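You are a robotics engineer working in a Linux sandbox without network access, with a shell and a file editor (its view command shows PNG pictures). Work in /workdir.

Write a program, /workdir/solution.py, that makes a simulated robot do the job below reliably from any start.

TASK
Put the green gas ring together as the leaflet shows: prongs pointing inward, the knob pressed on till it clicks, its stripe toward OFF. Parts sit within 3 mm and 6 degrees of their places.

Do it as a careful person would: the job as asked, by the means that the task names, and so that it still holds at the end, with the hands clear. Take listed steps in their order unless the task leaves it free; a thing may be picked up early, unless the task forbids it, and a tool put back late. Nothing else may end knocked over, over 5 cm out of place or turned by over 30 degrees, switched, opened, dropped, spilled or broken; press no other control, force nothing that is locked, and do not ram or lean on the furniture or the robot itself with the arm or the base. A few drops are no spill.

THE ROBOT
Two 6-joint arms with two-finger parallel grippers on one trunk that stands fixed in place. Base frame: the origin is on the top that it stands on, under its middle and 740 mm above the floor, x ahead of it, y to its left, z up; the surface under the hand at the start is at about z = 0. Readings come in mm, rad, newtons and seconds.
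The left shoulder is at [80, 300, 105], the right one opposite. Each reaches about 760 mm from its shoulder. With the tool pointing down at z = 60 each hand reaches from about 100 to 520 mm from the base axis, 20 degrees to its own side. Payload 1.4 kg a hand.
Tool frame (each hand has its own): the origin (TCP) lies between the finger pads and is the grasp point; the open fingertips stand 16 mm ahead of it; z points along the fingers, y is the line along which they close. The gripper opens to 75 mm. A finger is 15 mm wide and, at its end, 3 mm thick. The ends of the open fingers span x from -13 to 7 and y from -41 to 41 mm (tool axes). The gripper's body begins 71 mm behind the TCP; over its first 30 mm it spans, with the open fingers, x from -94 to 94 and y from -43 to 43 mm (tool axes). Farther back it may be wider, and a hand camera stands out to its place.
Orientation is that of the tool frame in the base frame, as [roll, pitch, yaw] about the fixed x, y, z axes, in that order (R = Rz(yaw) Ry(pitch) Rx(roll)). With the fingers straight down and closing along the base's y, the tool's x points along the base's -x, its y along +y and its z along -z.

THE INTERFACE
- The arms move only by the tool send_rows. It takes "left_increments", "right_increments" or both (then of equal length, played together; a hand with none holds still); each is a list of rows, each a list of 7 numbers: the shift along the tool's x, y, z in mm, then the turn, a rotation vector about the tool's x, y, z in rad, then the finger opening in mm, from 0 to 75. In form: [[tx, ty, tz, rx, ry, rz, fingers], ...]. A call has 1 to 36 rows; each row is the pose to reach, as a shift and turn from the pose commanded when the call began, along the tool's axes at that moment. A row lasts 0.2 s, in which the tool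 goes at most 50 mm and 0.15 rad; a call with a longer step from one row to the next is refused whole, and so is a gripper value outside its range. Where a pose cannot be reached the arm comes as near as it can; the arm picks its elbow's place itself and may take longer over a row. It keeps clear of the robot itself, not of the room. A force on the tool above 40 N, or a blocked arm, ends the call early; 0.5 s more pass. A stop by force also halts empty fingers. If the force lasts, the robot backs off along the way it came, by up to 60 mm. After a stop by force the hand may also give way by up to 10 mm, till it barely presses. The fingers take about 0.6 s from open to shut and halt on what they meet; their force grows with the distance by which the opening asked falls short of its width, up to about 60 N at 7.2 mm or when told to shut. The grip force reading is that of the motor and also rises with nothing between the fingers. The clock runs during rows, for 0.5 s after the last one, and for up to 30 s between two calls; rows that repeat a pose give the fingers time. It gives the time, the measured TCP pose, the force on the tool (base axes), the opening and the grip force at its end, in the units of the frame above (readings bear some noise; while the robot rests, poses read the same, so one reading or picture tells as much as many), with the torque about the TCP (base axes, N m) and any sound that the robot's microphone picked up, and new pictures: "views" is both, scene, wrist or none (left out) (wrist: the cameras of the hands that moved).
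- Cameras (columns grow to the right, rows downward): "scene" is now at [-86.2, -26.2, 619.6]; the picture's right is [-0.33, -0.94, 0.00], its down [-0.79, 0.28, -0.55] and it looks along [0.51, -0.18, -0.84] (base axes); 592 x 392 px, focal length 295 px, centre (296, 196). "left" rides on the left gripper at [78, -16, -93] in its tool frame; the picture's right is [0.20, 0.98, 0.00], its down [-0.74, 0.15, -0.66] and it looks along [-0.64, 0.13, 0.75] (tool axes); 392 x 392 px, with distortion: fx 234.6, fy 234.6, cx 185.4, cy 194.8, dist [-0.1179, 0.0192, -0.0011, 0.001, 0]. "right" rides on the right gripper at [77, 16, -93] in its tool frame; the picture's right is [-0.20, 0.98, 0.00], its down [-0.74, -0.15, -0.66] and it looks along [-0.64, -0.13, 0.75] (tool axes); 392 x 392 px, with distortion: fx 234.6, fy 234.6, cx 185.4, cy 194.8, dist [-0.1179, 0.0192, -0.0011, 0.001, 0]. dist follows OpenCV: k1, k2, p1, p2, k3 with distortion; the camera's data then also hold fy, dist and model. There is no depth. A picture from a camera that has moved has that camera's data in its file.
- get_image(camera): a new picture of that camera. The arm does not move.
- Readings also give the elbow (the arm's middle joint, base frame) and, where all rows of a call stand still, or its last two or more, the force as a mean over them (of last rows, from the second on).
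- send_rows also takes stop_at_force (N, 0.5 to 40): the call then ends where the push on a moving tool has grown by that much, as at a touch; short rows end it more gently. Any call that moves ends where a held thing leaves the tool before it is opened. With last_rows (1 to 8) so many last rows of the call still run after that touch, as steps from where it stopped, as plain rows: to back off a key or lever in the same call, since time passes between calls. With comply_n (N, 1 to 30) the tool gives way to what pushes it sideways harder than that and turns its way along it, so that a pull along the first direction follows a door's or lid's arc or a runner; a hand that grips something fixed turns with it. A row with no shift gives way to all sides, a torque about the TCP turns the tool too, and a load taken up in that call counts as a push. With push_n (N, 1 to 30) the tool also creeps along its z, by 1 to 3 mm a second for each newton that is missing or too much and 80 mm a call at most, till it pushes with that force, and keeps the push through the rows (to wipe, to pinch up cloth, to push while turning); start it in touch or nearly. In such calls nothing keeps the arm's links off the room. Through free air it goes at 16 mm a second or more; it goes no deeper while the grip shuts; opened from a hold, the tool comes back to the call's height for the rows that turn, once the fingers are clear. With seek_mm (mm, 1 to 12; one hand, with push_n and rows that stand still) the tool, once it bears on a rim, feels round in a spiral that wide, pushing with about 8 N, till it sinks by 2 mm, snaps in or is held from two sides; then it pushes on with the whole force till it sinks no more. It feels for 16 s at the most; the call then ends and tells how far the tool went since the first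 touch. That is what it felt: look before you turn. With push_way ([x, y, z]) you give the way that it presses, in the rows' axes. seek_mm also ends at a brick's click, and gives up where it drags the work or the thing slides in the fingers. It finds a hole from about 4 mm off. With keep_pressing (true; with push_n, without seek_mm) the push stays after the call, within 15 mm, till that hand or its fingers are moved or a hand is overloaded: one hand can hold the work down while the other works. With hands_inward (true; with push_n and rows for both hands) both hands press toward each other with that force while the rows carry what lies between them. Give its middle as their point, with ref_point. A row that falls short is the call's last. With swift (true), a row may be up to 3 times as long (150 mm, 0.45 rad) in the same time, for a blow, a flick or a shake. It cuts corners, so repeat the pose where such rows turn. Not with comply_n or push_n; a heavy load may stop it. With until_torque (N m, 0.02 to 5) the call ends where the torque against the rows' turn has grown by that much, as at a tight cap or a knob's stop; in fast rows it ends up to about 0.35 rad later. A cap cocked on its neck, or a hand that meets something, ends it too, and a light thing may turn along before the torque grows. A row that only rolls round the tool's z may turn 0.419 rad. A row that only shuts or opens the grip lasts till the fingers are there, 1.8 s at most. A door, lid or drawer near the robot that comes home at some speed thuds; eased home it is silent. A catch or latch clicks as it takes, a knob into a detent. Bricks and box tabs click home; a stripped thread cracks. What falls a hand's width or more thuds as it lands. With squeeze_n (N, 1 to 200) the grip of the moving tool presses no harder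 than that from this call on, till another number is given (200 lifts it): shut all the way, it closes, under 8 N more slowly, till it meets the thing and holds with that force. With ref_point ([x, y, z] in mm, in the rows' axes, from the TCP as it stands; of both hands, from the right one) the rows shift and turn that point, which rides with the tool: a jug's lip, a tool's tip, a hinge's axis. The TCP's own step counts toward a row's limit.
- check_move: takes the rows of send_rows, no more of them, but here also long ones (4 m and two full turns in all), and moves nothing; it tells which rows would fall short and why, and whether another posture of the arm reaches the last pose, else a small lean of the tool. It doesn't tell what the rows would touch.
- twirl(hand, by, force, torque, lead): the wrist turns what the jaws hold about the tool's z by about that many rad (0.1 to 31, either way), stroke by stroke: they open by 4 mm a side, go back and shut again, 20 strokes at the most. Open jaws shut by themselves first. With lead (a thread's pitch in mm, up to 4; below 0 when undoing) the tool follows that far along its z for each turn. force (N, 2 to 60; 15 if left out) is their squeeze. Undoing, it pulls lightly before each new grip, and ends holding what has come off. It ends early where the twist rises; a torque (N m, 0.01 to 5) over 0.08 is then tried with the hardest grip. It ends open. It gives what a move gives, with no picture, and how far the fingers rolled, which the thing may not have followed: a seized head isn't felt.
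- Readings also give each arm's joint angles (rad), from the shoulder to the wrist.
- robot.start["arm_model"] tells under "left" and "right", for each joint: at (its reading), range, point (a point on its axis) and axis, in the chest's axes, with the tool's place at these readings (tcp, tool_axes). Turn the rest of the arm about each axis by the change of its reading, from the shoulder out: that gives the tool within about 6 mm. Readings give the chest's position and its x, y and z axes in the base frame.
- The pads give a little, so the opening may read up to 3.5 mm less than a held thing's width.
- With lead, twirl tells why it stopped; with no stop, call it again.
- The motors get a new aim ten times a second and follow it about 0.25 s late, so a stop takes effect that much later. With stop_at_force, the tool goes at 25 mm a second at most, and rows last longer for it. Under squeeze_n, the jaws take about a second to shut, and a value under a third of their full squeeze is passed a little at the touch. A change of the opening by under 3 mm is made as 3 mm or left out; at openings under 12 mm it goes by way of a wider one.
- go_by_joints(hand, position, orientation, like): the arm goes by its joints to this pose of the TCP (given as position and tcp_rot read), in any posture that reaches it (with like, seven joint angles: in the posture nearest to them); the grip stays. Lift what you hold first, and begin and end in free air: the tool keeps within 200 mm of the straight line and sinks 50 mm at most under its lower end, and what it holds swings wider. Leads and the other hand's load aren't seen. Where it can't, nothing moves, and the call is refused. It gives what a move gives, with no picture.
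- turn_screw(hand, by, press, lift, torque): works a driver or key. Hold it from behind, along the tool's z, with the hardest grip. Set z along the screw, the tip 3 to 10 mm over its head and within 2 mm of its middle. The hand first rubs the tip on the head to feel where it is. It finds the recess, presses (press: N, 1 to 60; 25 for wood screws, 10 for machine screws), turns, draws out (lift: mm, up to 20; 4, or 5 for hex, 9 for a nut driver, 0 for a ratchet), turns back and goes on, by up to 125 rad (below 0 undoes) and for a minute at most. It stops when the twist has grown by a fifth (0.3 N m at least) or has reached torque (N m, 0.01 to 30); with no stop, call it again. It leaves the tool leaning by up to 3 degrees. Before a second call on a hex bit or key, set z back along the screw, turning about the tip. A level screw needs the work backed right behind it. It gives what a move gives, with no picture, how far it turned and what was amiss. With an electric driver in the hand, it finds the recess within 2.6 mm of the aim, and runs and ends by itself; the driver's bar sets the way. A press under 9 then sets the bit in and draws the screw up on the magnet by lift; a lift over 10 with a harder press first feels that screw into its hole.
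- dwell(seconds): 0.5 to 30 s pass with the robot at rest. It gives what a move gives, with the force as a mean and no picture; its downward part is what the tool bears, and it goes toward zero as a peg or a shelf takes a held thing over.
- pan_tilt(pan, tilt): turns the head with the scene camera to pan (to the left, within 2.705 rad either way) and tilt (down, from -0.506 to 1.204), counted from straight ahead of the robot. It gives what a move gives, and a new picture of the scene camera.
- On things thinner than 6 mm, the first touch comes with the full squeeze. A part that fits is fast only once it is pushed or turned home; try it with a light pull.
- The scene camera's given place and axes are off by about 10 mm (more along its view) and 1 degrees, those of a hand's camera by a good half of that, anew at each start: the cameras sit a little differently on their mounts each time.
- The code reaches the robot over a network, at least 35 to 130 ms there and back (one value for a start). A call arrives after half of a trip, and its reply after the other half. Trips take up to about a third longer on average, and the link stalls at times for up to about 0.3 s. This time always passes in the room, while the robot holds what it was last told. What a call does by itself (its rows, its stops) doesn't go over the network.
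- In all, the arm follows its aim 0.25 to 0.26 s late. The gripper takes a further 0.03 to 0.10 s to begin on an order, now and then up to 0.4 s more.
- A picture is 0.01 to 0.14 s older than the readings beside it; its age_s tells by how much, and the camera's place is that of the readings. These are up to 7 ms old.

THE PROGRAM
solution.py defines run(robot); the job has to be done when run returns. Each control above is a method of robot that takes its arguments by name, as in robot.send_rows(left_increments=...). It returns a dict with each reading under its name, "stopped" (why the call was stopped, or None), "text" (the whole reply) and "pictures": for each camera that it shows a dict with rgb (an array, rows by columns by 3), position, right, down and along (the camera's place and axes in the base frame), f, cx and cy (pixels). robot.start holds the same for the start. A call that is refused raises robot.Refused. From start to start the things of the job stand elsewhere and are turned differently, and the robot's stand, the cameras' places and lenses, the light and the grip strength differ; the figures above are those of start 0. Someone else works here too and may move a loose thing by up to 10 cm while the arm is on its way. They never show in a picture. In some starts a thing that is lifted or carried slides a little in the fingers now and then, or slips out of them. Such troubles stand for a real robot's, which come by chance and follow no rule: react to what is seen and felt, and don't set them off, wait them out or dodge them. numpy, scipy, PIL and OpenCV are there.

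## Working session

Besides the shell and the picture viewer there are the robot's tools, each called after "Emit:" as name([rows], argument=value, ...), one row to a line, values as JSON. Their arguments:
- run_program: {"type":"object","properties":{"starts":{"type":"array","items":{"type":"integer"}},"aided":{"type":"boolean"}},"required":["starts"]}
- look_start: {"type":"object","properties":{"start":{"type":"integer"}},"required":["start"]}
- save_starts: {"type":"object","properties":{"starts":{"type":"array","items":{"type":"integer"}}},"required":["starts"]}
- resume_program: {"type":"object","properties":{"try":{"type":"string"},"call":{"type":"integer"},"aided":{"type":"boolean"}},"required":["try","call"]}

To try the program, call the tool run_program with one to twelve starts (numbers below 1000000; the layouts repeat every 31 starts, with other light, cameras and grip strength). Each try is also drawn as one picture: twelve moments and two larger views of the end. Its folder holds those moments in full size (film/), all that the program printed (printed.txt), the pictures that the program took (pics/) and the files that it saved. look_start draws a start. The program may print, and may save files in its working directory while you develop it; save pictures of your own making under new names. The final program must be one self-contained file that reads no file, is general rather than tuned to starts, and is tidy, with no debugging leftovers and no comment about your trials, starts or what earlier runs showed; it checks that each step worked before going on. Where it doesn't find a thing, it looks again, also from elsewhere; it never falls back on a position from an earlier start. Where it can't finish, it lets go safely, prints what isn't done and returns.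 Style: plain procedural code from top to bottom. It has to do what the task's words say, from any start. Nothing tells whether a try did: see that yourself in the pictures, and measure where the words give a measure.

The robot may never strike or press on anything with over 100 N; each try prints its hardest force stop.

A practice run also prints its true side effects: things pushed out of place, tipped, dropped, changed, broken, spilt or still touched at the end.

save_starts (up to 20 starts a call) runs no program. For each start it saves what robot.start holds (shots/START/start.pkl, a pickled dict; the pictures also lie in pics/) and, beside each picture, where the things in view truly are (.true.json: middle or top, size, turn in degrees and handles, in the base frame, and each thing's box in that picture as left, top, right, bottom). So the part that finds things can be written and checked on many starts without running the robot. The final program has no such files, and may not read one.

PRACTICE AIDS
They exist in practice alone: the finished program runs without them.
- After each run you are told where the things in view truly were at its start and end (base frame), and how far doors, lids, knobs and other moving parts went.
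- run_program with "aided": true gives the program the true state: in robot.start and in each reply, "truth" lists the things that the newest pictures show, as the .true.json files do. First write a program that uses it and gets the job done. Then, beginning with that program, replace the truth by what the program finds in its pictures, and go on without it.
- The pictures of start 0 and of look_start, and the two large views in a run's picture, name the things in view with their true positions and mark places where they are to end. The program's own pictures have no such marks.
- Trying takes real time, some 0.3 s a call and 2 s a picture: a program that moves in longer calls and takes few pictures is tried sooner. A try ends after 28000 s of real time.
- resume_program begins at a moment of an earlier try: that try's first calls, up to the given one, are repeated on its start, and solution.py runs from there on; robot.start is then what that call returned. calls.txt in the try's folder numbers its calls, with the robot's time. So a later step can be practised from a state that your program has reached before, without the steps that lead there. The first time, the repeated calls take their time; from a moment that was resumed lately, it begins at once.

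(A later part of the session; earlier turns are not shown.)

```bash
cd /workdir; cat src/j_plan.py src/g_room.py; cat dev/hook.py dev/t5.py dev/t8.py dev/t9.py dev/build.py
```

```text
# ---------------------------------------------------------------------------
# The kit, and the choice of hand, grip and halfway stops
# ---------------------------------------------------------------------------

PRONG_THICKNESS, LEG_WIDTH, LEG_COST = 6, 21.6, 5
TILTS = (0, 8, 16, 23, 29, 34, 39, -10, -19, -27, -34, -39)


def grips(tips, clear, width, opening, turns=(0,), tilts=TILTS, x=0, cost=0, frame=np.eye(4)):
    """Tool poses in a part's frame: the fingertips that high, the tool tilted about the line along which they close.

    clear is the rise that frees the open fingers.
    """
    return [dict(pose=frame @ pose([x, 0, tips + 6 * np.cos(tilt) + 7 * abs(np.sin(tilt))], rz(turn) @ ry(-tilt) @ DOWN)
                 @ pose([0, 0, -10]), clear=clear, width=width, opening=opening, cost=cost + 3 * tilt ** 2)
            for turn in np.multiply(turns, DEG) for tilt in np.multiply(tilts, DEG)]


def kind(shape, grips, entry, seats, round=True):
    """entry is how deep the part goes into its seat."""
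    return dict(shape=shape, grips=grips, entry=entry, seats=seats, round=round)


KINDS = {
    "dish": kind(dish_shape(), grips(0, 24, 3, 26, (0, 180), frame=pose([0, 60.6, 6], rx(-14 * DEG))), 17, [pose([0, 0, 56.8])]),
    "head": kind(head_shape(), grips(5, 33, 54, 74) + grips(5, 33, 54, 64, cost=1), 12.5, [pose([0, 0, 61.5])]),
    "ring": kind(ring_shape(), grips(3, 22, 54, 74) + grips(3, 22, 54, 64, cost=1)
                 + grips(7, 20, 8.3, 24, (0, 180), (0, 15, -15, -27), cost=6, frame=pose([0, 22.6, 0])), 6, [pose([0, 0, 86.5])]),
    "cap": kind(cap_shape(), grips(3, 24, 57, 75) + grips(3, 24, 57, 66, cost=1), 6.7, [pose([0, 0, 93.7])]),
    "prong": kind(prong_shape(), [grip for turn, x in ((0, 1), (180, 4.5)) for grip in grips(30, 46, PRONG_THICKNESS, 30, [turn], x=x)
                                  + grips(46, 30, PRONG_THICKNESS, 30, [turn], TILTS + (46, 53), x=x, cost=1.5)]
                  + grips(50, 30, 62, 75, (90, -90), x=20.1, cost=13.5), 15,
                  [T @ pose([0, 0, 56.5], rz(np.pi)) for T in SOCKETS], False),
    "knob": kind(knob_shape(), grips(12.5, 30, 10.4, 32, (0, 180)) + grips(14.5, 30, 10.4, 32, (0, 180), (45, 49))
                 + grips(2, 30, 33.6, 52, range(0, 360, 20), TILTS + (44,), cost=2.5), 10,
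                 [pose([SPINDLE_X, 0, 59.5])], False),
}

# A prong may lie anyhow: it is then taken by its faces from any side, or across its leg. On the table it rests
# on its foot, on its foot and the tip of its arm, on its back, or on either face.
ODD_GRIPS = [grip for z, angle in product((29, 42, 55), range(0, 360, 10))
             for grip in grips(-6, 45, PRONG_THICKNESS, 20, (0, 180), [0], cost=2 + abs(z - 42) / 8, frame=pose([1, 0, z], ry(angle * DEG)))]
ODD_GRIPS += [grip for z, face in product((29, 42), (-90, 90))
              for grip in grips(-2.4, 25, LEG_WIDTH, 38, (-90, 90), (-37, -30, -18, 0, 18, 30, 37), cost=4 + (42 - z) / 8,
                                frame=pose([0, 0, z], rx(face * DEG)))]
PRONG_RESTS = [np.eye(3), ry(57.7 * DEG), ry(-np.pi / 2), rx(np.pi / 2), rx(-np.pi / 2)]

BASES = {"stove": stove_shape(), "rack": rack_shape(), "leaflet": leaflet_shape()}

PRONGS = [f"prong {k}" for k in range(4)]
ORDER = ["dish", "head", "ring", "cap", *PRONGS, "knob"]

things = {}


def note(name, T, on=None, miss=np.zeros(6)):
    """Records where a thing is: at T but for a miss. T is in the frame of the stove or rack that it is on, else in the base frame."""
    things[name] = dict(pose=nudge(T, miss), on=on, seat=T)
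    obstacles.pop((name, "perhaps"), None)
    now["last place"][name] = where(name)[:3, 3] * [1, 1, 0]
    for each in [name] + [n for n in things if things[n]["on"] == name]:
        low, high = bounds(shape_of(each))
        pad = [0, 5, 0] if each.startswith("prong") else 0
        obstacles[each] = box(where(each), low - pad, high + pad)


def forget(name):
    now["amiss"].discard(name)
    things.pop(name, None)
    obstacles.pop(name, None)


def kind_of(name):
    return KINDS[name.split()[0]]


def shape_of(name):
    return BASES[name] if name in BASES else kind_of(name)["shape"]


def radius_of(name):
    return bounds(shape_of(name))[1][1]


def in_room(site):
    return where(site["on"]) @ site["pose"] if site["on"] else site["pose"]


def where(name):
    return in_room(things[name])


def on_stove(name):
    return name in things and things[name]["on"] == "stove"


def seated(name):
    return on_stove(name) and name not in now["amiss"]


def loaded(base, but=None, weight=1.0):
    """The shape of the stove or rack with all that is on it; the edges of that load count with the given weight."""
    shape = joined([BASES[base]] + [moved(shape_of(n), t["pose"]) for n, t in things.items() if t["on"] == base and n != but],
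                   mix=BASES[base]["mix"])
    shape["edges"][len(BASES[base]["edges"]):, 14] *= weight
    return shape


def rise_at(name, site, grip):
    return max(grip["clear"], kind_of(name)["entry"] + 10 if site["on"] else 0) * UP


def relief(name, T):
    """A function that gives the height of points near T over all else that stands there, which counts as 2 mm wider."""
    corner, heights = T[:2, 3] - 200, np.zeros((400, 400), np.float32)
    near = [n for n in things if n not in (name, "leaflet") and n in obstacles and gaps(T[None, :3, 3], 0, [obstacles[n]])[0] < 150]
    triangles = [triangle for n in near for triangle in apply(where(n), shape_of(n)["triangles"])]
    for triangle in sorted(triangles, key=lambda triangle: triangle[:, 2].max()):
        cv2.fillConvexPoly(heights, (triangle[:, :2] - corner)[:, ::-1].round().astype(np.int32), triangle[:, 2].max())
    heights = maximum_filter(heights, 5)
    return lambda points: points[:, 2] - map_coordinates(heights, (points[:, :2] - corner).T, order=0)


def fingers_fit(height_over, hold, grip):
    """Whether the fingers can come down and shut. Across a leg that lies flat they reach down to what is under it."""
    points = np.vstack([fingers_shape(opening)["edges"][:, :3] for opening in (grip["opening"], grip["width"])])
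    return height_over(apply(hold, points)).min() > (-1 if grip["width"] == LEG_WIDTH else 2.5)


def shunned(hand, q):
    """Postures in which something has failed cost more, and so do those like them."""
    return sum(2 * bell(norm(q - p) / 0.12) + 0.5 * bell(norm(q - p) / 0.8) for h, p in now["failures"] if h == hand)


def stances(hand, name, site, grips, caution):
    """For each grip, the (cost, turn of the part) pairs with which the hand can take or leave a part at a site."""
    T, boxes = in_room(site), [b for n, b in obstacles.items() if n != name]
    beside = [b for n, b in obstacles.items() if n not in (name, "table", site["on"])
              and not (site["on"] and n in things and things[n]["on"] == site["on"])]
    turns = np.arange(0, 360, 12) * DEG if kind_of(name)["round"] else [0.0]
    if name == "dish" and site["on"]:
        turns = [turn for turn in turns if abs(wrap(4 * turn)) < 100 * DEG]
    height_over = relief(name, T) if name.startswith("prong") and not site["on"] else None
    result, least = [], 0.005 + 0.007 * caution
    for grip in grips:
        result.append([])
        for turn in turns:
            hold = T @ pose(R=rz(turn)) @ grip["pose"]
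            if (hold[2, 2] > -0.4 or leeway(q := joints_for(hand, hold)) < least
                    or leeway(above := joints_for(hand, pose(rise_at(name, site, grip)) @ hold)) < least):
                continue
            fold = min(fold_gap(hand, q, grip["opening"]), fold_gap(hand, above, grip["opening"])) + 9 - 6 * caution
            if height_over:
                gap = fingers_fit(height_over, hold, grip) and arm_gaps(hand, q, gripper_balls(hand), boxes).min()
            else:
                tips = tip_balls(grip["opening"])
                gap = min(arm_gaps(hand, q, gripper_balls(hand, grip["opening"]), boxes).min(),
                          gaps(apply(hold, tips[:, :3]), tips[:, 3], beside).min())
            if gap > 1 + 3 * caution and fold > 1:
                strain = 0.04 / min(leeway(q), leeway(above))
                result[-1].append((1.5 * strain + strain ** 3 + 8 / gap + 20 / fold + 0.05 * q[5] ** 2 + shunned(hand, q), turn))
        result[-1].sort()
    return result


def all_stances(name, site, grips):
    """For each hand and grip, the stances for taking a part at a site and those for leaving it there."""
    leaves = [found for hand in SIDE for found in stances(hand, name, site, grips, now["caution"])]
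    on_edge = abs(in_room(site)[2, 1]) < 0.6
    return [[] if on_edge and grip["width"] == LEG_WIDTH else found for grip, found in zip(grips * 2, leaves)], leaves


def legs(grips, source, target):
    """The ways to carry a part between two sites, which are given by their stances; cheap ones first."""
    found = [dict(cost=cost + leaves[0][0] + grip["cost"], hand=hand, grip=grip, turn=turn, last_turn=leaves[0][1])
             for (hand, grip), takes, leaves in zip(product(SIDE, grips), source[0], target[1])
             if leaves for cost, turn in takes]
    return sorted(found, key=lambda leg: leg["cost"])


def leg_costs(grips, options):
    """What the cheapest leg costs from each site to each other one."""
    takes, leaves = (np.array([[found[0][0] if found else np.inf for found in option[k]] for option in options]) for k in (0, 1))
    return (takes[:, None] + leaves + [LEG_COST + grip["cost"] for grip in grips * 2]).min(2)


def bare_sites(name, middle):
    """Places among the kit, near a point, where a part can be set down, to be taken again with another hand or grip."""
    boxes = [b for n, b in obstacles.items() if n not in (name, "table")] + BODY
    bare = cv2.convexHull(np.vstack(room["kit"])[:, :2].astype(np.float32))
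    radius, chosen = np.ptp(bounds(shape_of(name)), axis=0).max() / 2, []
    for p in sorted(grid_round(middle, 450, 30) + 10 * UP, key=lambda p: norm(p - middle)):
        if (all(norm(p - c) > 80 for c in chosen) and gaps(p[None], radius + 30, boxes).min() > 0
                and cv2.pointPolygonTest(bare, tuple(p[:2]), True) > radius):
            chosen.append(p)
    rests = PRONG_RESTS if name.startswith("prong") else [np.eye(3)]
    yaws = [0] if kind_of(name)["round"] else np.arange(0, 360, 45) * DEG
    sites = []
    for R in rests:
        low, high = bounds(moved(shape_of(name), pose(R=R)))
        rest = pose(-np.r_[(low + high)[:2] / 2, low[2]], R)
        sites += [dict(pose=flat(p[0], p[1], yaw) @ rest, on=None) for p in chosen[:4 if len(rests) > 1 else 8] for yaw in yaws]
    return sites


def plan_part(name):
    """The part, the next site on its way to its seat, and the legs that lead there. A fallen prong may be stood anywhere."""
    seat = min(kind_of(name)["seats"], key=lambda T: norm((where("stove") @ T - where(name))[:3, 3]))
    goals, grips = [dict(pose=seat, on="stove")], kind_of(name)["grips"]
    if name in PRONGS and not things[name]["on"]:
        goals, grips = free_sites(), grips + ODD_GRIPS
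    sites = [things[name], *goals]
    options = [all_stances(name, site, grips) for site in sites]
    if leg_costs(grips, options)[0, 1:].min() > 14 and not (name in PRONGS and things[name]["on"]):
        sites += bare_sites(name, (where(name) + where("stove") @ seat)[:3, 3] / 2)
        options += [all_stances(name, site, grips) for site in sites[len(options):]]
    costs, before = dijkstra(leg_costs(grips, options), indices=0, return_predecessors=True)
    end = 1 + costs[1:1 + len(goals)].argmin()
    if np.isinf(costs[end]):
        now["caution"] /= 2
        raise Setback(f"the {name} is out of reach") if things[name]["on"] else Lost(name)
    while before[end] > 0:
        end = before[end]
    return name, sites[end], legs(grips, options[0], options[end])


def free_sites():
    """The sockets of the stove and the slots of the rack that no prong stands in."""
    sites = [dict(pose=T, on="stove") for T in KINDS["prong"]["seats"]] + [dict(pose=T, on="rack") for T in SLOTS]
    return [site for site in sites if site["on"] in things
            and all(norm((in_room(site) - where(name))[:3, 3]) > 20 for name in PRONGS if name in obstacles)]


def plan_prong():
    """The same for the prongs, which may stop at any free slot or socket; the socket that is hardest to serve comes first."""
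    free, grips = free_sites(), KINDS["prong"]["grips"]
    options = [all_stances(name, things[name], grips) for name in PRONGS] + [all_stances("prong", site, grips) for site in free]
    waiting = [i for i, name in enumerate(PRONGS) if not seated(name)]
    steps = leg_costs(grips, options)
    steps[:, [i for i, name in enumerate(PRONGS) if seated(name)]] -= 3
    costs, before, _ = dijkstra(steps, indices=waiting, return_predecessors=True, min_only=True)
    ends = [i for i, site in enumerate(free, len(PRONGS)) if site["on"] == "stove" and costs[i] < np.inf]
    if not ends:
        now["caution"] /= 2
        raise Setback("the prongs are out of reach")
    end = max(ends, key=lambda i: costs[i])
    while before[end] >= len(PRONGS):
        end = before[end]
    return PRONGS[before[end]], free[end - len(PRONGS)], legs(grips, options[before[end]], options[end])


# ---------------------------------------------------------------------------
# What the arms must keep clear of: boxes by name
# ---------------------------------------------------------------------------

MAST = pose([38, 0, 0], ry(-0.38))

obstacles, room = {}, {}


def box(T, low, high):
    return inv(T @ pose(np.add(low, high) / 2)), np.subtract(high, low) / 2


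def bounds(shape):
    corners = shape["triangles"].reshape(-1, 3)
    return corners.min(0), corners.max(0)


def begin_room():
    obstacles.clear()
    room.clear()
    room["kit"] = []
    obstacles["table"] = box(np.eye(4), [-2000, -2000, -100], [2000, 2000, 0])
    obstacles["mast"] = box(MAST, [-100, -45, 60], [15, 45, 700])
    obstacles["mast's foot"] = box(np.eye(4), [-120, -50, 0], [20, 50, 110])
    for hand in SIDE:
        obstacles[hand] = box(flat(*foot(hand)[:2]), [-36, -40, 0], [36, 40, 140])


def leaning_box(T, right, left):
    """A leaflet and its stand, from the pose of its lower edge."""
    return box(T @ pose(R=ry(LEAFLET_LEAN)), [0, right, -50], [130, left, 297])


def fence(frame, back, right, left):
    """Puts up the wall, and keeps the arms high beside the kit, where other things and their leaflets stand."""
    obstacles["wall"] = box(frame, [back + 150, -3000, 0], [back + 900, 3000, 1500])
    for side, edge in (("right side", right), ("left side", left)):
        s = np.sign(edge)
        for layer, start, height in (("low", 45, 55), ("tall", 150, 140)):
            obstacles[side, layer] = box(frame @ pose([0, edge + s * (start + 500), 0]), [-900, -500, 0], [900, 500, height])
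        sheet = leaning_box(frame @ pose([50, s * (max(abs(edge) + 30, 430) + 230), 0]), -230, 230)
        obstacles.pop((side, "leaflet"), None)
        if gaps(np.array([foot(hand) for hand in SIDE]), 150, [sheet])[0] > 0:
            obstacles[side, "leaflet"] = sheet


@cache
def gripper_balls(hand, opening=None):
    """The gripper's body, the camera on its stalk and any fingers but for their tips, as rows of x, y, z and radius."""
    balls = [(x, y, z, 2) for x in np.linspace(-92, 10, 5) for y in np.linspace(-43, 43, 5) for z in (-73, -101)]
    balls += [(85, -18 * SIDE[hand], -103, 22), (45, -12 * SIDE[hand], -130, 20), (-CRANK, 0, -125, 45)]
    for z, front, back, outer, _ in FINGER[:3] if opening is not None else []:
        for s in (-1, 1):
            balls += [(front, s * (opening / 2 + outer), z, 0), ((front + back) / 2, s * (opening + outer) / 2, z, 2),
                      (back, s * (opening / 2 + 3), z, 2)]
    return np.array(balls)


def tip_balls(opening):
    return np.array([(0, s * (opening / 2 + 1), 12, 5) for s in (-1, 1)])


def shape_balls(shape, T):
    points = apply(T, shape["edges"][::max(1, len(shape["edges"]) // 60), :3])
    return np.c_[points, np.zeros(len(points))]


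def gaps(points, radii, boxes):
    """How far the nearest of these balls is from each box."""
    frames, halves = np.array([b[0] for b in boxes]), np.array([b[1] for b in boxes])
    outside = np.abs(points @ frames[:, :3, :3].transpose(0, 2, 1) + frames[:, None, :3, 3]) - halves[:, None]
    return (norm(np.maximum(outside, 0)) + np.minimum(outside.max(2), 0) - radii).min(1)


def arm_gaps(hand, q, balls, boxes):
    """The gaps of the forearm, the wrist and of balls that ride with the tool, at these readings."""
    (_, elbow, wrist, roller), T = links(hand, q + belief["mean"][OFFSETS[hand]])
    points = np.vstack([apply(T, balls[:, :3]), np.linspace(elbow, wrist, 5), roller]) + [*belief["mean"][SHIFT[hand]], 0]
    return gaps(points, np.r_[balls[:, 3], [45] * 6], boxes)


def fold_gap(hand, q, opening):
    """How far the gripper and forearm are from where the robot would stop them for its upper arm, the pedestals and the mast."""
    (shoulder, elbow, wrist, _), T = links(hand, q)
    balls = np.array([(82, -19 * SIDE[hand], -119, 39), (-43, 0, -156, 54), (-26, 0, -80, 66)]
                     + [(x, s * (opening / 2 + y), z, r) for s in (-1, 1)
                        for x, y, z, r in ((1, 16, -60, 36), (-43, -10, -63, 62), (-1, 1, -6, 35))])
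    points, along = apply(T, balls[:, :3]), unit(elbow - shoulder)
    nearest = shoulder + np.clip((points - shoulder) @ along, 0, UPPER_ARM)[:, None] * along
    return min((norm(points - nearest) - balls[:, 3]).min() - 22, gaps(points, balls[:, 3], BODY).min(),
               gaps(np.linspace(elbow, wrist, 9), 75, BODY[-1:])[0])


BODY = [box(flat(*foot(hand)[:2]), [-x, -y, 0], [x, y, z]) for x, y, z in ((14, 80, 54), (17, 17, 135)) for hand in SIDE]
BODY += [box(np.eye(4), [-20, -20, 0], [20, 20, 63]), box(MAST, [0, -4, 0], [0, 4, 700])]


import pickle,time,copy
np.set_printoptions(precision=2, suppress=True, linewidth=200)
SHAPES={};LOG=[];SHOTS=[];TXT=open('trace.txt','w')
def trace(*a):
    def f(x):
        if isinstance(x,np.ndarray) and x.shape==(6,):return str(x/[1,1,1,DEG,DEG,DEG])
        if isinstance(x,list) and x and isinstance(x[0],str):return ' | '.join(l for l in x if not l.startswith(('left_','right_','chest','head pan','time_s','truth')) and 'picture' not in l)[:400]
        if isinstance(x,(float,np.floating)):return '%.2f'%x
        return str(x)
    if a[0]=='SETBACK':LOG.append(copy.deepcopy(dict(why=str(a[1]),things=things,obstacles=obstacles,belief=belief,room=room,now={k:v for k,v in now.items() if k!='robot'})))
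    print('%.0f #%d'%(now['reading']['time_s'],len(SHOTS)-1),*map(f,a),file=TXT,flush=True)
_snap=snap
def snap(hand):
    s=_snap(hand);s['n']=len(SHOTS);h=now['held'].get(hand)
    SHOTS.append(dict(shot={k:v for k,v in s.items()},fits=[],truth=TRUTH[0],tool=tool(hand),held=h and dict(name=h['name'],pose=h['pose']),t=now['reading']['time_s']))
    if h and TRUTH[0]:
        c=apply(tool(hand)@h['pose'],sum(bounds(h['shape']))/2)
        ts=[t for t in TRUTH[0] if h['name'].split()[0] in t['name'].replace('gas ring','')]
        if ts:
            t=min(ts,key=lambda t:norm(c-t['centre']));trace('   true',apply(inv(tool(hand)),t['centre']).round(1),(t['centre']-c).round(1),t.get('tilt'),t.get('yaw'),reading(hand,'gripper_width'))
    return s
TRUTH=[None];T0=time.time();CAP=2300;MAXSET=7
class Abort(Exception):pass
class Spy:
    def __init__(s,r):s.r=r;s.Refused=r.Refused;s.start=r.start;TRUTH[0]=r.start.get('truth')
    def __getattr__(s,k):
        def f(**kw):
            if time.time()-T0>CAP or now.get('setbacks',0)>=MAXSET:raise Abort()
            x=getattr(s.r,k)(**kw)
            if x.get('truth'):TRUTH[0]=x['truth']
            if 'reading' in now and any(w in x['text'] for w in ('sound','heard','click','thud')):trace('SOUND',k,x['text'].split('\n'),[q for q in x if not q.startswith(('left','right'))])
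            return x
        return f
_locate=locate
def locate(shot,shape,guess,cov,blockers=(),*a,**k):
    if a:k["tries"]=a[0]
    f=_locate(shot,shape,guess,cov,blockers,**k)
    if 'camera' in shot and 'tries' in k:return f
    if 'n' in shot:SHOTS[shot['n']]['fits'].append(dict(shape=SHAPES.setdefault((len(shape['edges']),float(shape['edges'][:,:3].sum())),shape),free=np.packbits(shot['free']),guess=guess,cov=cov,blockers=[b.astype(np.float32) for b in blockers],fit=f,C=camera_of(shot) if 'hand' in shot else None))
    trace('   fit',len(shape['edges']),*(('None',) if f is None else (f['share'],f['merit'],int(f['amount']),twist_to(guess,f['pose']))))
    return f
def dump(): pickle.dump(dict(log=LOG,shots=SHOTS),open('log.pkl','wb'))
_take_aim=take_aim
def take_aim(hand):
    r=now['reading']
    if r.get('stopped') or 'out of reach' in r['text']:trace('STOP',r.get('stopped'),r['text'].split('\n'))
    _take_aim(hand)
_in_reach=in_reach
def in_reach(hand,aims):
    ok=_in_reach(hand,aims)
    if not ok:trace('  no reach',hand,inverse(hand,aims[-1]).round(2).tolist(),len(aims),now['why'][:200])
    return ok
_run=run
_survey=survey
def survey():
    S=_survey()
    for s in S[:6]:s['n']=len(SHOTS);SHOTS.append(dict(shot=dict(s),fits=[],t=now['reading']['time_s']))
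    return S
_find=find
def find(name):
    trace('FIND',name);_find(name);trace('FOUND',name,where(name)[:2,3].round(),round(yaw_of(where(name))/DEG))
_find_stove=find_stove
def find_stove():
    trace('FIND stove');_find_stove();trace('FOUND stove',' '.join('%s %.0f,%.0f'%(n[:2],*where(n)[:2,3]) for n in things if not things[n]['on']))
def run(robot):
    global T0
    T0=time.time()
    try:_run(Spy(robot))
    except Abort:print('aborted',round(time.time()-T0))
    finally:
        trace('real',round(time.time()-T0),'cpu',round(time.process_time()))
        LOG.append(copy.deepcopy(dict(why='end',things=things,obstacles=obstacles,belief=belief,room=room,now={k:v for k,v in now.items() if k!='robot'})));dump()
CAP=3000;MAXSET=10
DROP=dict(rng=None,on=False,plan=None,count={})
def plan_drops(rng):return {'prong':[int(rng.integers(0,5))],'knob':[0]}
_carry=carry
def carry(hand,site):
    if DROP['rng'] is None:
        DROP['rng']=np.random.default_rng(int(abs(sum(now['robot'].start['left_position'])*10+now['robot'].start['pictures']['scene']['position'][0]*100)));DROP['plan']=plan_drops(DROP['rng'])
    k=now['held'][hand]['name'].split()[0];c=DROP['count'].get(k,0);DROP['count'][k]=c+1
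    DROP['on']=c in DROP['plan'].get(k,())
    try:return _carry(hand,site)
    finally:DROP['on']=False
_move=move
def move(hand,aims):
    if DROP['on'] and hand in now['held']:
        DROP['on']=False;f=DROP['rng'].uniform(0,1)**1.3;name=now['held'][hand]['name']
        _move(hand,aims[:max(1,int(f*len(aims)))])
        set_fingers(hand,min(75,reading(hand,'gripper_width')+8));set_fingers(hand,0)
        trace('INJECT',name,f,tool(hand)[:3,3].round())
        raise Setback('injected drop')
    _move(hand,aims)
_note_prong=note_prong
def note_prong(name,T):
    c=apply(T,sum(bounds(shape_of(name)))/2)
    ts=[t for t in TRUTH[0] or [] if 'prong' in t['name']]
    trace('PRONG at',c.round(1),round(np.arccos(T[2,2])/DEG),T[2,:3],*[(t['centre'],t.get('tilt')) for t in sorted(ts,key=lambda t:norm(c-t['centre']))[:1]])
    _note_prong(name,T)
INJ={}
def inj():
    if not INJ:
        rng=np.random.default_rng(int(abs(sum(now['robot'].start['left_position'])*10+now['robot'].start['pictures']['scene']['position'][0]*100)))
        INJ.update(wall=rng.random()<.4,leg=int(rng.integers(0,6)),n=0,pitch=rng.choice([8,10,12,-8]))
        if INJ['wall']:
            for g in KINDS['ring']['grips']:
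                if g['width']<10:g['cost']-=10
    return INJ
_step=step
def step():
    inj();return _step()
_take=take
def take(name,leg,site):
    _take(name,leg,site);held=now['held'][leg['hand']]
    if edge_on(held):
        if INJ['n']==INJ['leg']:
            pad=apply(inv(held['gripped']),10*UP);trace('INJECT pitch',INJ['pitch'])
            held['pose']=held['gripped']@pose(pad,ry(-INJ['pitch']*DEG))@pose(-pad);begin_prong(held)
        INJ['n']+=1
import sys,glob
s=''.join(open(f).read() for f in sorted(glob.glob('/workdir/src/*.py')))
for f in sys.argv[1:]: s+='\n\n'+open('/workdir/dev/'+f).read()
s=s.rstrip('\n')+'\n'
compile(s,'solution.py','exec');open('/workdir/solution.py','w').write(s);print(len(s.splitlines()),'lines')
```

```bash
cd /workdir; cat src/d_shapes.py src/f_belief.py; cat dev/tr.sh dev/sum.py; ls runs 2>/dev/null | tail -3; ls
```

```text
FINGER = [(-62, 7, -72, 26, 4), (-47, 7, -62, 22.6, 3.2), (-11, 7, -28.7, 7.5, 0.85), (16, 7, -5.2, 2.8, 0)]


@cache
def fingers_shape(opening):
    """Each row of FINGER is a section: z, front x, back x, and the outer and inner y from the pad."""
    loops = [[(front, inner, z), (front, outer, z), (back, min(outer, inner + 3), z), (back, inner, z)]
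             for z, front, back, outer, inner in FINGER]
    loops = np.array(loops + [[(0, 1.5, 16)] * 4]) + [0, opening / 2, 0]
    return joined([loft(side, [-1] * 4, [0, 0.5, 1, 1, 0]) for side in (loops, loops[:, ::-1] * [1, -1, 1])],
                  mix=GREY, plain=True)


GREY = (0.33, 0.34, 0.33)
PLATE_TOP, SOCKET_DEPTH, SPINDLE_X, LEAFLET_LEAN = 57.4, 14.1, -112.4, 0.468
SOCKETS = [pose(R=rz(a * DEG)) @ pose([88.3, 0, 0]) for a in (45, -45, 135, -135)]


def stove_shape():
    plate = loft([oblong(-143.1, 103, 103, z, 14.8, 5) for z in (8, PLATE_TOP)] + [level(np.zeros((24, 2)), PLATE_TOP)],
                 [0, 0], [0, 0.5, 0], 4)
    socket = loft([oblong(-15.2, 15.2, 7, PLATE_TOP, 2.5, 2), oblong(-15.2, 15.2, 7, 70.7, 2.5, 2),
                   oblong(-11.7, 11.7, 3.43, 70.7, 0.3, 2), oblong(-11.7, 11.7, 3.43, PLATE_TOP, 0.3, 2)],
                  [0, 0, -1], [0, 0.3, 1, 0])
    collar = turned([(20, PLATE_TOP, 0, 0), (20, 74, 0.3, 0), (12.8, 74, 1, -1), (12.8, PLATE_TOP, 0, 0)])
    boss = turned([(8.3, PLATE_TOP, 0, 0), (8.3, 60.4, 0.5, 0), (0, 60.4, 0, 0)], 24)
    spindle = turned([(2.93, 60.4, 1, -1), (2.93, 68.9, 1, -1), (0, 68.9, 0, 0)], 16)
    return joined([plate, collar, moved(joined([boss, spindle]), pose([SPINDLE_X, 0, 0]))]
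                  + [moved(socket, T) for T in SOCKETS], mix=(0.1, 0.3, 0.6))


def dish_shape():
    return joined([turned([(60.3, 0, 0.5, -1), (66, 16.5, 1, -1), (62.5, 19, 0.5, -1), (58.85, 3.2, 0.3, -1),
                           (20.2, 0.8, 1, -1), (20.2, 0, 1, -1)], 64)], mix=(1, 0, 0))


def head_shape():
    return joined([turned([(12.3, 0, 0.3, 0), (12.3, 14.1, 0, 0), (27, 14.1, 0.5, 0), (27, 25, 1, 0), (18.1, 25, 0.5, 0),
                           (18.1, 31, 0.5, 0), (15.2, 31, 1, -1), (8.8, 20, 0.3, -2), (8.8, 0, 0, 0)])], mix=GREY)


def ring_shape():
    return joined([turned([(27, 0, 1, -1), (27, 13.4, 1, -1), (18.7, 13.4, 1, -1), (18.7, 0, 1, -1)])],
                  mix=(-0.5, -0.5, 1), plain=True)


def cap_shape():
    return joined([turned([(18, 0, 0.3, -1), (18, 6.7, 0, -1), (28.5, 6.7, 1, -1), (28.5, 14.7, 1, -1),
                           (26.2, 17, 1, -1), (0, 17, 0, -1)])], mix=GREY)


def knob_shape():
    """The white stripe lies on the +x half of the fin. Disc and fin have rounded upper edges."""
    rounding = [(1 - np.cos(a), 1 - np.sin(a)) for a in np.linspace(0, np.pi / 2, 4)]
    disc = turned([(16.8, 0, 1, -1)] + [(16.8 - 1.5 * a, 11.2 - 1.5 * b, 1, -1) for a, b in rounding] + [(0, 11.2, 0, -1)], 32)
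    sections = [(0, 11.2)] + [(1.8 * a, 26.9 - 1.8 * b) for a, b in rounding]
    fin = loft([oblong(inset - 16.4, 16.4 - inset, 5.2 - inset, z, 1.9 - inset, 3) for inset, z in sections]
               + [oblong(1.7, 14.7, 1.5, 26.9, 0.01, 3), level(np.tile([8.2, 0], (16, 1)), 26.9)],
               [-1] * 5 + [1], [0, 1, 1, 1, 1, 1.5, 0], 1.5)
    return joined([disc, fin], mix=GREY)


PRONG_OUTLINE = np.array([(-10.8, 0), (10.8, 0), (10.8, 55), (51.1, 63.8), (51.1, 68), (-4.6, 68), (-10.8, 57.8)])


def prong_shape():
    """The leg stands on the origin and the arm points along +x."""
    spine = np.array([(0, 8), (0, 8), (2, 60), (47, 66), (47, 66), (2, 60), (2, 60)])
    plate = loft([level(spine, -2.95), level(PRONG_OUTLINE, -2.95), level(PRONG_OUTLINE, 2.95), level(spine, 2.95)],
                 [-1, -1, -1], [0, 1, 1, 0])
    return joined([moved(plate, pose(R=rx(np.pi / 2)))], mix=(1, 0, 0))


SLOT_PITCH = 40
SLOTS = [pose([0, k * SLOT_PITCH, 10]) for k in (1.5, 0.5, -0.5, -1.5)]


def rack_shape():
    board = loft([oblong(-33.4, 33.4, 77.1, z) for z in (0, 8.8)] + [level(np.zeros((8, 2)), 8.8)], [0, 0], [0.3, 0.5, 0], 3)
    holder = loft([oblong(-16.2, 16.2, 8.6, z, 2.5, 2) for z in (-1.2, 14)]
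                  + [oblong(-12, 12, 4, z, 0.3, 2) for z in (14, 0)], [0, 0, -1], [0, 0.2, 0.2, 0])
    return joined([board] + [moved(holder, T) for T in SLOTS], mix=(1, 0, 0))


def leaflet_shape():
    """The sheet's lower edge lies on the y axis, and it leans toward +x. Its last two drawings show as dark patches."""
    def patch(outline, z, tone):
        return loft([level(outline, z), level(np.tile(np.mean(outline, axis=0), (len(outline), 1)), z)], [tone], [1, 0], 4)

    sheet = loft([oblong(0, 297, 210, 0), oblong(0, 297, 210, 0.5), level(np.tile([150, 0], (8, 1)), 0.5)], [0, 0], [0, 1, 0], 8)
    drawings = [[(12, -162), (77, -162), (77, -108), (12, -108)], [(12, -2), (46, -47), (60, -47), (76, -2), (47, 51), (33, 51)]]
    return moved(joined([sheet] + [patch(outline, 1, -1) for outline in drawings], mix=GREY), pose(R=ry(LEAFLET_LEAN - np.pi / 2)))


# ---------------------------------------------------------------------------
# What the pictures have taught: one Kalman filter for the joints' offsets, the cameras' mounts,
# the poses of the stove and of the loose thing that is being looked at, and a level shift of each arm
# ---------------------------------------------------------------------------

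OFFSETS = {"left": slice(0, 6), "right": slice(12, 18)}
MOUNT = {"left": slice(6, 12), "right": slice(18, 24)}
SLOT = {"stove": slice(24, 30), "loose": slice(30, 36)}
SHIFT = {"left": slice(36, 38), "right": slice(38, 40)}
DRAWN_MOUNT = {hand: pose([77.6, -16 * s, -93.4], rz(-11.71 * DEG * s) @ ry(-41.03 * DEG) @ rz(np.pi / 2))
               for hand, s in SIDE.items()}
PICTURE_NOISE = spread(1.2, 1.0, 1.1, 0.28, 0.28, 0.28)

belief = {}


def begin_belief():
    belief.update(mean=np.zeros(40), covariance=np.eye(40))
    for hand in SIDE:
        restart(MOUNT[hand], 0, spread(3.5, 3.5, 7, 0.35, 0.35, 0.35))
        forget_arm(hand)


def restart(rows, mean, covariance):
    P = belief["covariance"]
    P[rows], P[:, rows] = 0, 0
    belief["mean"][rows], P[rows, rows] = mean, covariance


def forget_arm(hand):
    restart(OFFSETS[hand], 0, np.diag(np.array([1.3, 0.7, 0.7, 2, 2, 3]) * DEG) ** 2)
    restart(SHIFT[hand], 0, np.diag([7, 7]) ** 2)


def on_table(mm, degrees):
    return spread(mm, mm, 0.01, 0.001, 0.001, degrees)


def suppose(slot, T, covariance):
    """Forgets where a thing was and takes it to be about at T."""
    belief[slot] = T[:3, :3]
    restart(SLOT[slot], np.r_[T[:3, 3], 0, 0, 0], covariance)


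def flat(x, y, yaw=0.0):
    return pose([x, y, 0], rz(yaw))


def place_of(slot, mean=None):
    state = (belief["mean"] if mean is None else mean)[SLOT[slot]]
    return pose(state[:3], rot(state[3:]) @ belief[slot])


def mount(hand, mean=None):
    return nudge(DRAWN_MOUNT[hand], (belief["mean"] if mean is None else mean)[MOUNT[hand]])


def true_tool(hand, q, mean=None):
    mean = belief["mean"] if mean is None else mean
    return flat(*mean[SHIFT[hand]]) @ forward(hand, q + mean[OFFSETS[hand]])


def joints_for(hand, T):
    """The readings at which the tool truly is at T."""
    return inverse(hand, flat(*-belief["mean"][SHIFT[hand]]) @ T) - belief["mean"][OFFSETS[hand]]


def camera_of(shot, mean=None):
    return true_tool(shot["hand"], shot["joints"], mean) @ mount(shot["hand"], mean)


def sight(shot, shape, expected, noise, enough):
    """Fits a shape whose pose in the camera's frame is expected(mean), give or take the noise, and learns from it."""
    mean, P = belief["mean"], belief["covariance"]
    guess = expected(mean)
    H = np.array([twist_to(guess, expected(mean + 1e-4 * e)) / 1e-4 for e in np.eye(len(mean))]).T
    C = H @ P @ H.T + noise
    fit = locate(shot, shape, guess, C)
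    while fit and fit["share"] < 0.55 and (again := locate(shot, shape, fit["pose"], C / 2, tries=10)):
        if again["share"] < fit["share"] + 0.06:
            break
        fit = again
    if fit is None or fit["merit"] < enough:
        return None
    belief["mean"] = mean + P @ H.T @ np.linalg.solve(C, twist_to(guess, fit["pose"]))
    gain = fit["information"] @ np.linalg.inv(np.eye(6) + C @ fit["information"])
    P = P - P @ H.T @ gain @ H @ P
    belief["covariance"] = (P + P.T) / 2
    return fit


def sight_fingers(shot):
    return sight(dict(shot, free=above_gripper()), fingers_shape(shot["opening"]),
                 lambda mean: inv(mount(shot["hand"], mean)), spread(0.2, 0.2, 0.2, 0.05, 0.05, 0.05), 0.45)


def sight_standing(shot, slot, shape, enough):
    """Fits a thing that is at rest in the room."""
    def expected(mean):
        return inv(camera_of(shot, mean)) @ place_of(slot, mean)

    A = adjoint(inv(expected(belief["mean"])))
    return sight(shot, shape, expected, A @ PICTURE_NOISE @ A.T, enough)


def above_gripper():
    free = np.ones((392, 392), bool)
    free[292:] = False
    return free


def beside_fingers(shot):
    """The pixels of a hand's picture that the gripper leaves free."""
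    return above_gripper() & ~covered(shot, fingers_shape(shot["opening"]), inv(mount(shot["hand"])))


#!/bin/bash
# tr.sh RUN from to [all]
awk -v a=$2 -v b=$3 '{n=substr($2,2)+0} n>=a&&n<=b' /workdir/runs/$1/trace.txt | { if [ -z "$4" ]; then grep -v "settle\|   fit"; else cat; fi; } | sed -E 's/(left|right) joints allow a turn about the tool.s z of: \[[^]]*\] \|?//; s/the commanded pose is now the measured one//g; s/the (left|right) tool went since the first touch/went/g' | grep -v "STOP stopped in row 3" | cut -c1-${W:-170}
import sys,re,glob
for d in sorted(glob.glob(f'/workdir/runs/{sys.argv[1]}*')):
    out='';last=''
    for l in open(d+'/trace.txt'):
        w=l.split()
        if len(w)<3:continue
        vec=lambda:[float(x) for x in re.findall(r'\[(.*?)\]',l)[-1].split()]
        if w[2]=='LEG':
            k=3+(w[3]=='prong');out+=' |%s%s%s%s%s'%(w[3][:2],w[k+1][0].upper(),w[k+3],'e' if w[k+4] in('62','33.60') else 'd' if w[k+4]=='7' else '',{'stove':'','rack':'~r','None':'~t'}[w[k+5]])
        elif w[2]=='after':
            v=vec();out+=' %.0f'%v[2]+(w[1] if v[2]>3.5 or abs(v[0])+abs(v[1])>3 else '')
        elif w[2]=='FELT':out+=' felt%s(%.0f/%.0f)'%(w[1],float(w[3]),float(w[4]))
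        elif w[2]=='SLID':
            v=vec()
            if max(map(abs,v))>4:out+=' S%s(%.0fmm,%.0fd)'%(w[1],sum(x*x for x in v[:3])**.5,sum(x*x for x in v[3:])**.5)
        elif w[2]=='SOUND':out+=' '+re.search(r'heard: (\w+)',l)[1]+w[1]
        elif w[2]=='FIND' and '|' in out:out+=' F'+w[3][:2]+w[1]
        elif w[2] in('SETBACK','STOP') and 'it sank' not in l and 'went since' not in l:
            t=' '.join(w[3:])[:70];out+=' <%s %s>'%(w[1],t) if t!=last else '*';last=t
    print(d.split('/')[-1],w[0]+'s',out)
032_start200
032_start204
032_start206
dev
pics
runs
shots
solution.py
src
start0
tab.py
v
```

```bash
cd /workdir; cp -r src dev/src_bak11; cat dev/v0.py; cat dev/q45.py | head -40; grep -n "INJECT" runs/032*/trace.txt; python3 dev/sum.py 032
```

```text
import pickle,time,glob
for f in sorted(glob.glob('/workdir/src/*.py')): exec(compile(open(f).read(),f,'exec'))
from data import load,save,grid,ortho
def trace(*a):pass
np.set_printoptions(precision=2, suppress=True, linewidth=200)
def draw(shot,items,sc=3,box=None):
    im=cv2.resize(shot['rgb'],None,fx=sc,fy=sc,interpolation=cv2.INTER_CUBIC)
    for it in items:
        shape,T=it[:2]
        if len(it)>3 and it[3] is not None:shot=dict(shot,free=np.unpackbits(it[3])[:shot['free'].size].reshape(shot['free'].shape)>0)
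        e=visible_edges(shot,shape,T,it[2] if len(it)>2 else ())
        if not len(e['points']):continue
        uv=project(shot,apply(T,e['points']))
        for (u,v),s in zip(uv,e['sign']):
            cv2.circle(im,(int(round((u+.5)*sc-.5)),int(round((v+.5)*sc-.5))),1 if sc>2 else 0,(255,0,0) if s else (0,255,0),-1)
    if box is not None: im=im[max(0,int(box[1]*sc)):int(box[3]*sc),max(0,int(box[0]*sc)):int(box[2]*sc)]
    return np.ascontiguousarray(im)
def ba(build,P,free,obs,reaches=(3,3,2,2,1.5,1.5),pw=0.05,verbose=True):
    """obs: dicts with shot,T,guess,prior,blockers(optional),group(optional: shared object pose given C cam pose)"""
    P={k:v+(np.random.rand()*.01 if k in free else 0) for k,v in P.items()}
    for reach in reaches:
        M=build(P);dM=[]
        for k in free:
            for e in (1e-4,-1e-4):
                M2=build({**P,k:P[k]+e})
                if M2['edges'].shape==M['edges'].shape:break
            dM.append((M2['edges'][:,:3]-M['edges'][:,:3])/e)
        dM=np.stack(dM,-1);n=len(free)
        Z=[]
        for o in obs:
            e=visible_edges(o['shot'],M,o['T'],o.get('blockers',()))
            if len(e['index'])<10:continue
            off,clear,J=match_edges(o['shot'],M,e,o['T'],reach)
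            Jp=(J[:,:3,None]*dM[e['index']]).sum(1)
            Z.append([o,off,clear*e['weight'],J,Jp,np.zeros(6),e['weight'].sum()])
        dp=np.zeros(n)
        for it in range(4):
            H=np.eye(n)*pw;g=np.zeros(n);tmp=[];sh=[]
            for z in Z:
                o,off,c,J,Jp,st,am=z
                miss=off-J@st-Jp@dp;w=c/(1+(miss/(.4*reach))**2)**2
                A=np.linalg.inv((J.T*w)@J+o['prior']);B=(J.T*w)@Jp;b=(J.T*w)@off+o['prior']@twist_to(o['T'],o['guess'])
                H+=(Jp.T*w)@Jp-B.T@A@B;g+=(Jp.T*w)@off-B.T@A@b;tmp.append((A,B,b))
                o['share']=(c*np.exp(-.5*(miss/.7)**2)).sum()/am;sh.append(o['share'])
                o['info']=(J.T*w)@J
            dp=np.linalg.solve(H,g)
            for z,(A,B,b) in zip(Z,tmp):z[5]=A@(b-B@dp)
        for z in Z:z[0]['T']=nudge(z[0]['T'],z[5])
        for k,d in zip(free,dp):P[k]+=d
        if verbose:print(reach,'share %.3f'%np.mean(sh),'max step %.2f'%abs(dp).max())
    sd=np.sqrt(np.diag(np.linalg.inv(H)))
    print(', '.join(f'{k}={P[k]:.2f}({s:.2f})' for k,s in zip(free,sd)))
    return P
def scatter(x,y,c=None,title='',W=520,H=400):
    x,y=np.asarray(x,float),np.asarray(y,float);im=np.full((H,W,3),255,np.uint8)
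    c=np.zeros(len(x)) if c is None else np.asarray(c,float)
    col=cv2.applyColorMap((255*(c-c.min())/(np.ptp(c)+1e-9)).astype(np.uint8)[:,None],cv2.COLORMAP_JET)[:,0,::-1]
    X=lambda v:int(50+(W-60)*(v-x.min())/(np.ptp(x)+1e-9));Y=lambda v:int(H-25-(H-50)*(v-y.min())/(np.ptp(y)+1e-9))
    for k in np.linspace(0,1,6):
        u,v=x.min()+k*np.ptp(x),y.min()+k*np.ptp(y)
        cv2.line(im,(X(u),25),(X(u),H-25),(225,)*3);cv2.line(im,(50,Y(v)),(W-10,Y(v)),(225,)*3)
        cv2.putText(im,'%.3g'%u,(X(u)-25,H-8),0,.4,(0,0,0));cv2.putText(im,'%.3g'%v,(2,Y(v)),0,.4,(0,0,0))
    for a,b,k in zip(x,y,col):cv2.circle(im,(X(a),Y(b)),2,tuple(map(int,k)),-1)
    cv2.putText(im,title+' c %.3g..%.3g'%(c.min(),c.max()),(50,15),0,.5,(0,0,0));return im

def state(run,k=0):
    S=pickle.load(open(f'/workdir/runs/{run}/log.pkl','rb'))['log'][k]
    for n in ('things','obstacles','belief','now','room'):globals()[n].clear();globals()[n].update(S[n])
    if len(belief['mean'])==36:
        P=np.eye(40)*1e-6;P[:36,:36]=belief['covariance'];belief.update(mean=np.r_[belief['mean'],0,0,0,0],covariance=P)
    print(S['why'])
import glob,re
import numpy as np
n=0;rows=[]
for d in sorted(glob.glob('/workdir/runs/02[3-9]*')+glob.glob('/workdir/runs/03*')):
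    try:L=open(d+'/trace.txt').read().split('\n')
    except:continue
    leg=None;first=None;tr=None;done=False
    for l in L:
        w=l.split()
        if len(w)<3:continue
        if w[2]=='LEG':leg=l if w[3]=='prong' else None;first=None;done=False;felt=None
        if not leg:continue
        if w[2]=='true':
            v=[np.array(x.split(),float) for x in re.findall(r'\[(.*?)\]',l)];t=l.split(']')[-1].split();tr=(v[0],v[1],float(t[0]))
            if first is None:first=tr
        if w[2]=='align' and not done and tr:
            v=np.array(re.findall(r'\[(.*?)\]',l)[-1].split(),float)
            if abs(v[2]-19.5)<5 and np.hypot(v[3],v[4])<1.5:
                done=True;n+=1
                if tr[2]>=3 or abs(tr[1][2]-first[1][2])>3.5:print(d[-12:],w[1],' '.join(leg.split()[5:9]),'first tilt',first[2],'dz',first[1][2],'-> tilt',tr[2],'dz',tr[1][2],'in tool',first[0],tr[0])
print(n)
runs/032_start186/trace.txt:518:728 #110 INJECT pitch 10
runs/032_start187/trace.txt:415:684 #93 INJECT pitch 12
runs/032_start191/trace.txt:462:750 #102 INJECT pitch 12
runs/032_start193/trace.txt:322:666 #76 INJECT pitch 12
runs/032_start195/trace.txt:366:605 #86 INJECT pitch 10
runs/032_start196/trace.txt:429:738 #97 INJECT pitch 12
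runs/032_start197/trace.txt:451:755 #100 INJECT pitch 12
runs/032_start200/trace.txt:485:789 #108 INJECT pitch 10
runs/032_start204/trace.txt:337:587 #81 INJECT pitch 12
runs/032_start206/trace.txt:430:786 #101 INJECT pitch 8
032_start186 1269s  |diR8 2 |heR34 12#45 11#48 14#52 14#56 14#60 12#64 <#64 the head does not go into its place> |heR29 0 |riR8 -0 |caR8 -0 |prR0d <#97 the fingers do not come round the prong 0> |prR0d 1 |prR16d felt#112(0/13) 10#115 felt#115(-2/0) 12#119 14#124 14#128 felt#128(2/-0) 13#131 15#134 <#134 the prong 3 does not go into its place> felt#137(0/15) 11#141 felt#141(-1/-0) 12#145 11#149 14#153 felt#153(0/0) 15#161 14#165*
032_start187 1231s  |diL8 3 |heL8 1 |riL16 <#40 lost sight of the ring> Fri#40 |riL0 0 |caL8 -1 |prL0d 1 |prL23d -1 |prL0d 1 |prL0d felt#94(1/19) 14#97 felt#97(-0/0) 14#100 12#103 12#106 felt#106(-0/0) 13#109 12#114 <#114 the prong 1 does not go into its place> felt#116(-1/6) 5#119 <#122 the prong 1 does not sit right> |prL8d 2 |prL16d -1#138 |knL8 snap#146 0
032_start191 1262s  |diL8 3 |heL8 0 |riL15 2 |caL0 -1 |prL0d felt#63(23/22) 10#66 felt#66(-1/0) 7#69 <#72 the prong 3 does not sit right> |prL8d 0 |prL8d -1 |prL0d 0 |prL8d felt#105(3/-2) 11#107 11#110 11#113 felt#113(-1/0) 13#116 12#121 <#121 the prong 1 does not go into its place> felt#123(2/14) 4#126 felt#126(-8/0) 5#129 3#132 3#135 felt#135(-8/0) 4#138 3#141*
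032_start192 974s  |diL8 3 |heR-10 1 |riL-15 <#48 stopped in row 5 (left hand): the held thing left the tool; the comman> <#48 the left arm was stopped: stopped in row 5 (left hand): the held thing> Fri#48 |riL-15 S#53(2mm,6d) -0 |caR-10 -1 |prR-10d 0 |prR23d 1 |prR-10d 1 |prR0d felt#99(5/7) -0 |prR-10d felt#109(15/15) 1 |knR-10 snap#121 0
032_start193 1535s  |diL8 3 |heL-10 <#35 lost sight of the head> Fhe#35 |heL16 1 |riR34 <#52 no way to carry the ring> |riR29 1 |caR16 -1 |prR0d felt#78(-0/15) 13#81 felt#81(0/0) 13#84 12#87 13#89 felt#89(-0/0) 11#92 15#95 <#95 the prong 0 does not go into its place> felt#97(-1/10) 7#99 |prR8d <#105 the fingers do not come round the prong 0> |prR8d 0 |prR8d 0 |prR-10d* |prR0d <#133 no way to carry the prong 2> felt#141(11/-2) felt#165(2/0) <#181 the prong 2 does not go into its place>
032_start195 911s  |diL0 3 |heL0 0 |riL29 1 |caL8 -1 |prL8d 2 |prL8d -1 |prL-10d 1 |prL8d felt#87(0/8) 11#90 felt#90(-0/1) 6#93 <#96 the prong 1 does not sit right> |prL-10d 1 |prL8d 2 |knL8 snap#121 0
032_start196 1449s  |diL8 S#33(8mm,8d) -6 1 |heL0 0 |riL0 -0 |caR23 -0 |prL0d 2 |prR16d 1 |prL8d 0 |prR16d felt#98(2/12) 14#101 felt#101(-0/0) 11#104 11#107 15#110 felt#110(0/0) 11#113 15#115 <#115 the prong 3 does not go into its place> felt#117(0/8) 5#120 felt#120(-1/0) 11#123 5#125 <#128 the prong 3 does not sit right> |prR16d 2 |prL16d -1 |prR16d 1 |knL0 snap#160 0
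032_start197 1277s  |diL8 <#27 lost sight of the stove> Fst#27 4#40 |heL0 1 |riL16 2 |caL8 1 |prL8d 1 |prL0d 2 |prL0d -2 |prL8d felt#101(-3/21) 10#104 felt#104(-2/-0) 12#107 12#111 13#113 felt#113(-0/-1) 13#115 12#118 <#118 the prong 2 does not go into its place> 16#121 felt#121(2/-2) 10#124 10#126 11#128 felt#128(0/1) 10#131 13#133*
032_start199 666s  |diL8 2 |heL8 1 |riL0 2 |caL8 2 |prR23d 1 |prL16d -1 |prL0d <#84 no way to carry the prong 0>
032_start200 990s  |diL0 3 |heL8 0 |riL23 1 |caL8 -1 |prL8d felt#66(6/12) 2 |prL8d 0 |prL8d 2 |prL8d 0 |prL8d 2 |prL16d felt#109(12/19) 0 <#115 the prong 3 does not sit right> |prL29d 1 |knL0 snap#132 0
032_start204 997s  |diL8 3 |heL8 1 |riL8 1 |caL0 -1 |prL8d 1 |prL0d 0 |prL8d felt#82(-4/6) 14#85 felt#85(0/-1) 13#88 13#90 14#92 felt#92(2/0) 12#95 12#98 <#98 the prong 3 does not go into its place> 6#101 <#102 lost sight of the rack> Fra#102 |prL8d felt#109(22/10) 16#112 felt#112(1/-0) 14#115 <#115 the prong 3 does not go into its place>
032_start206 1007s  |diL8 2 |heL8 0 |riL-15 1 |caL-10 -1 |prL0d 1 |prL16d -1 |prL0d 1 |prL8d felt#93(8/7) 1 |prR16d <#101 no way to carry the prong 3> 6#104 |prR23d felt#113(42/21) 19#116 felt#116(-35/-0) 18#120 <#120 the prong 3 does not go into its place>
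```

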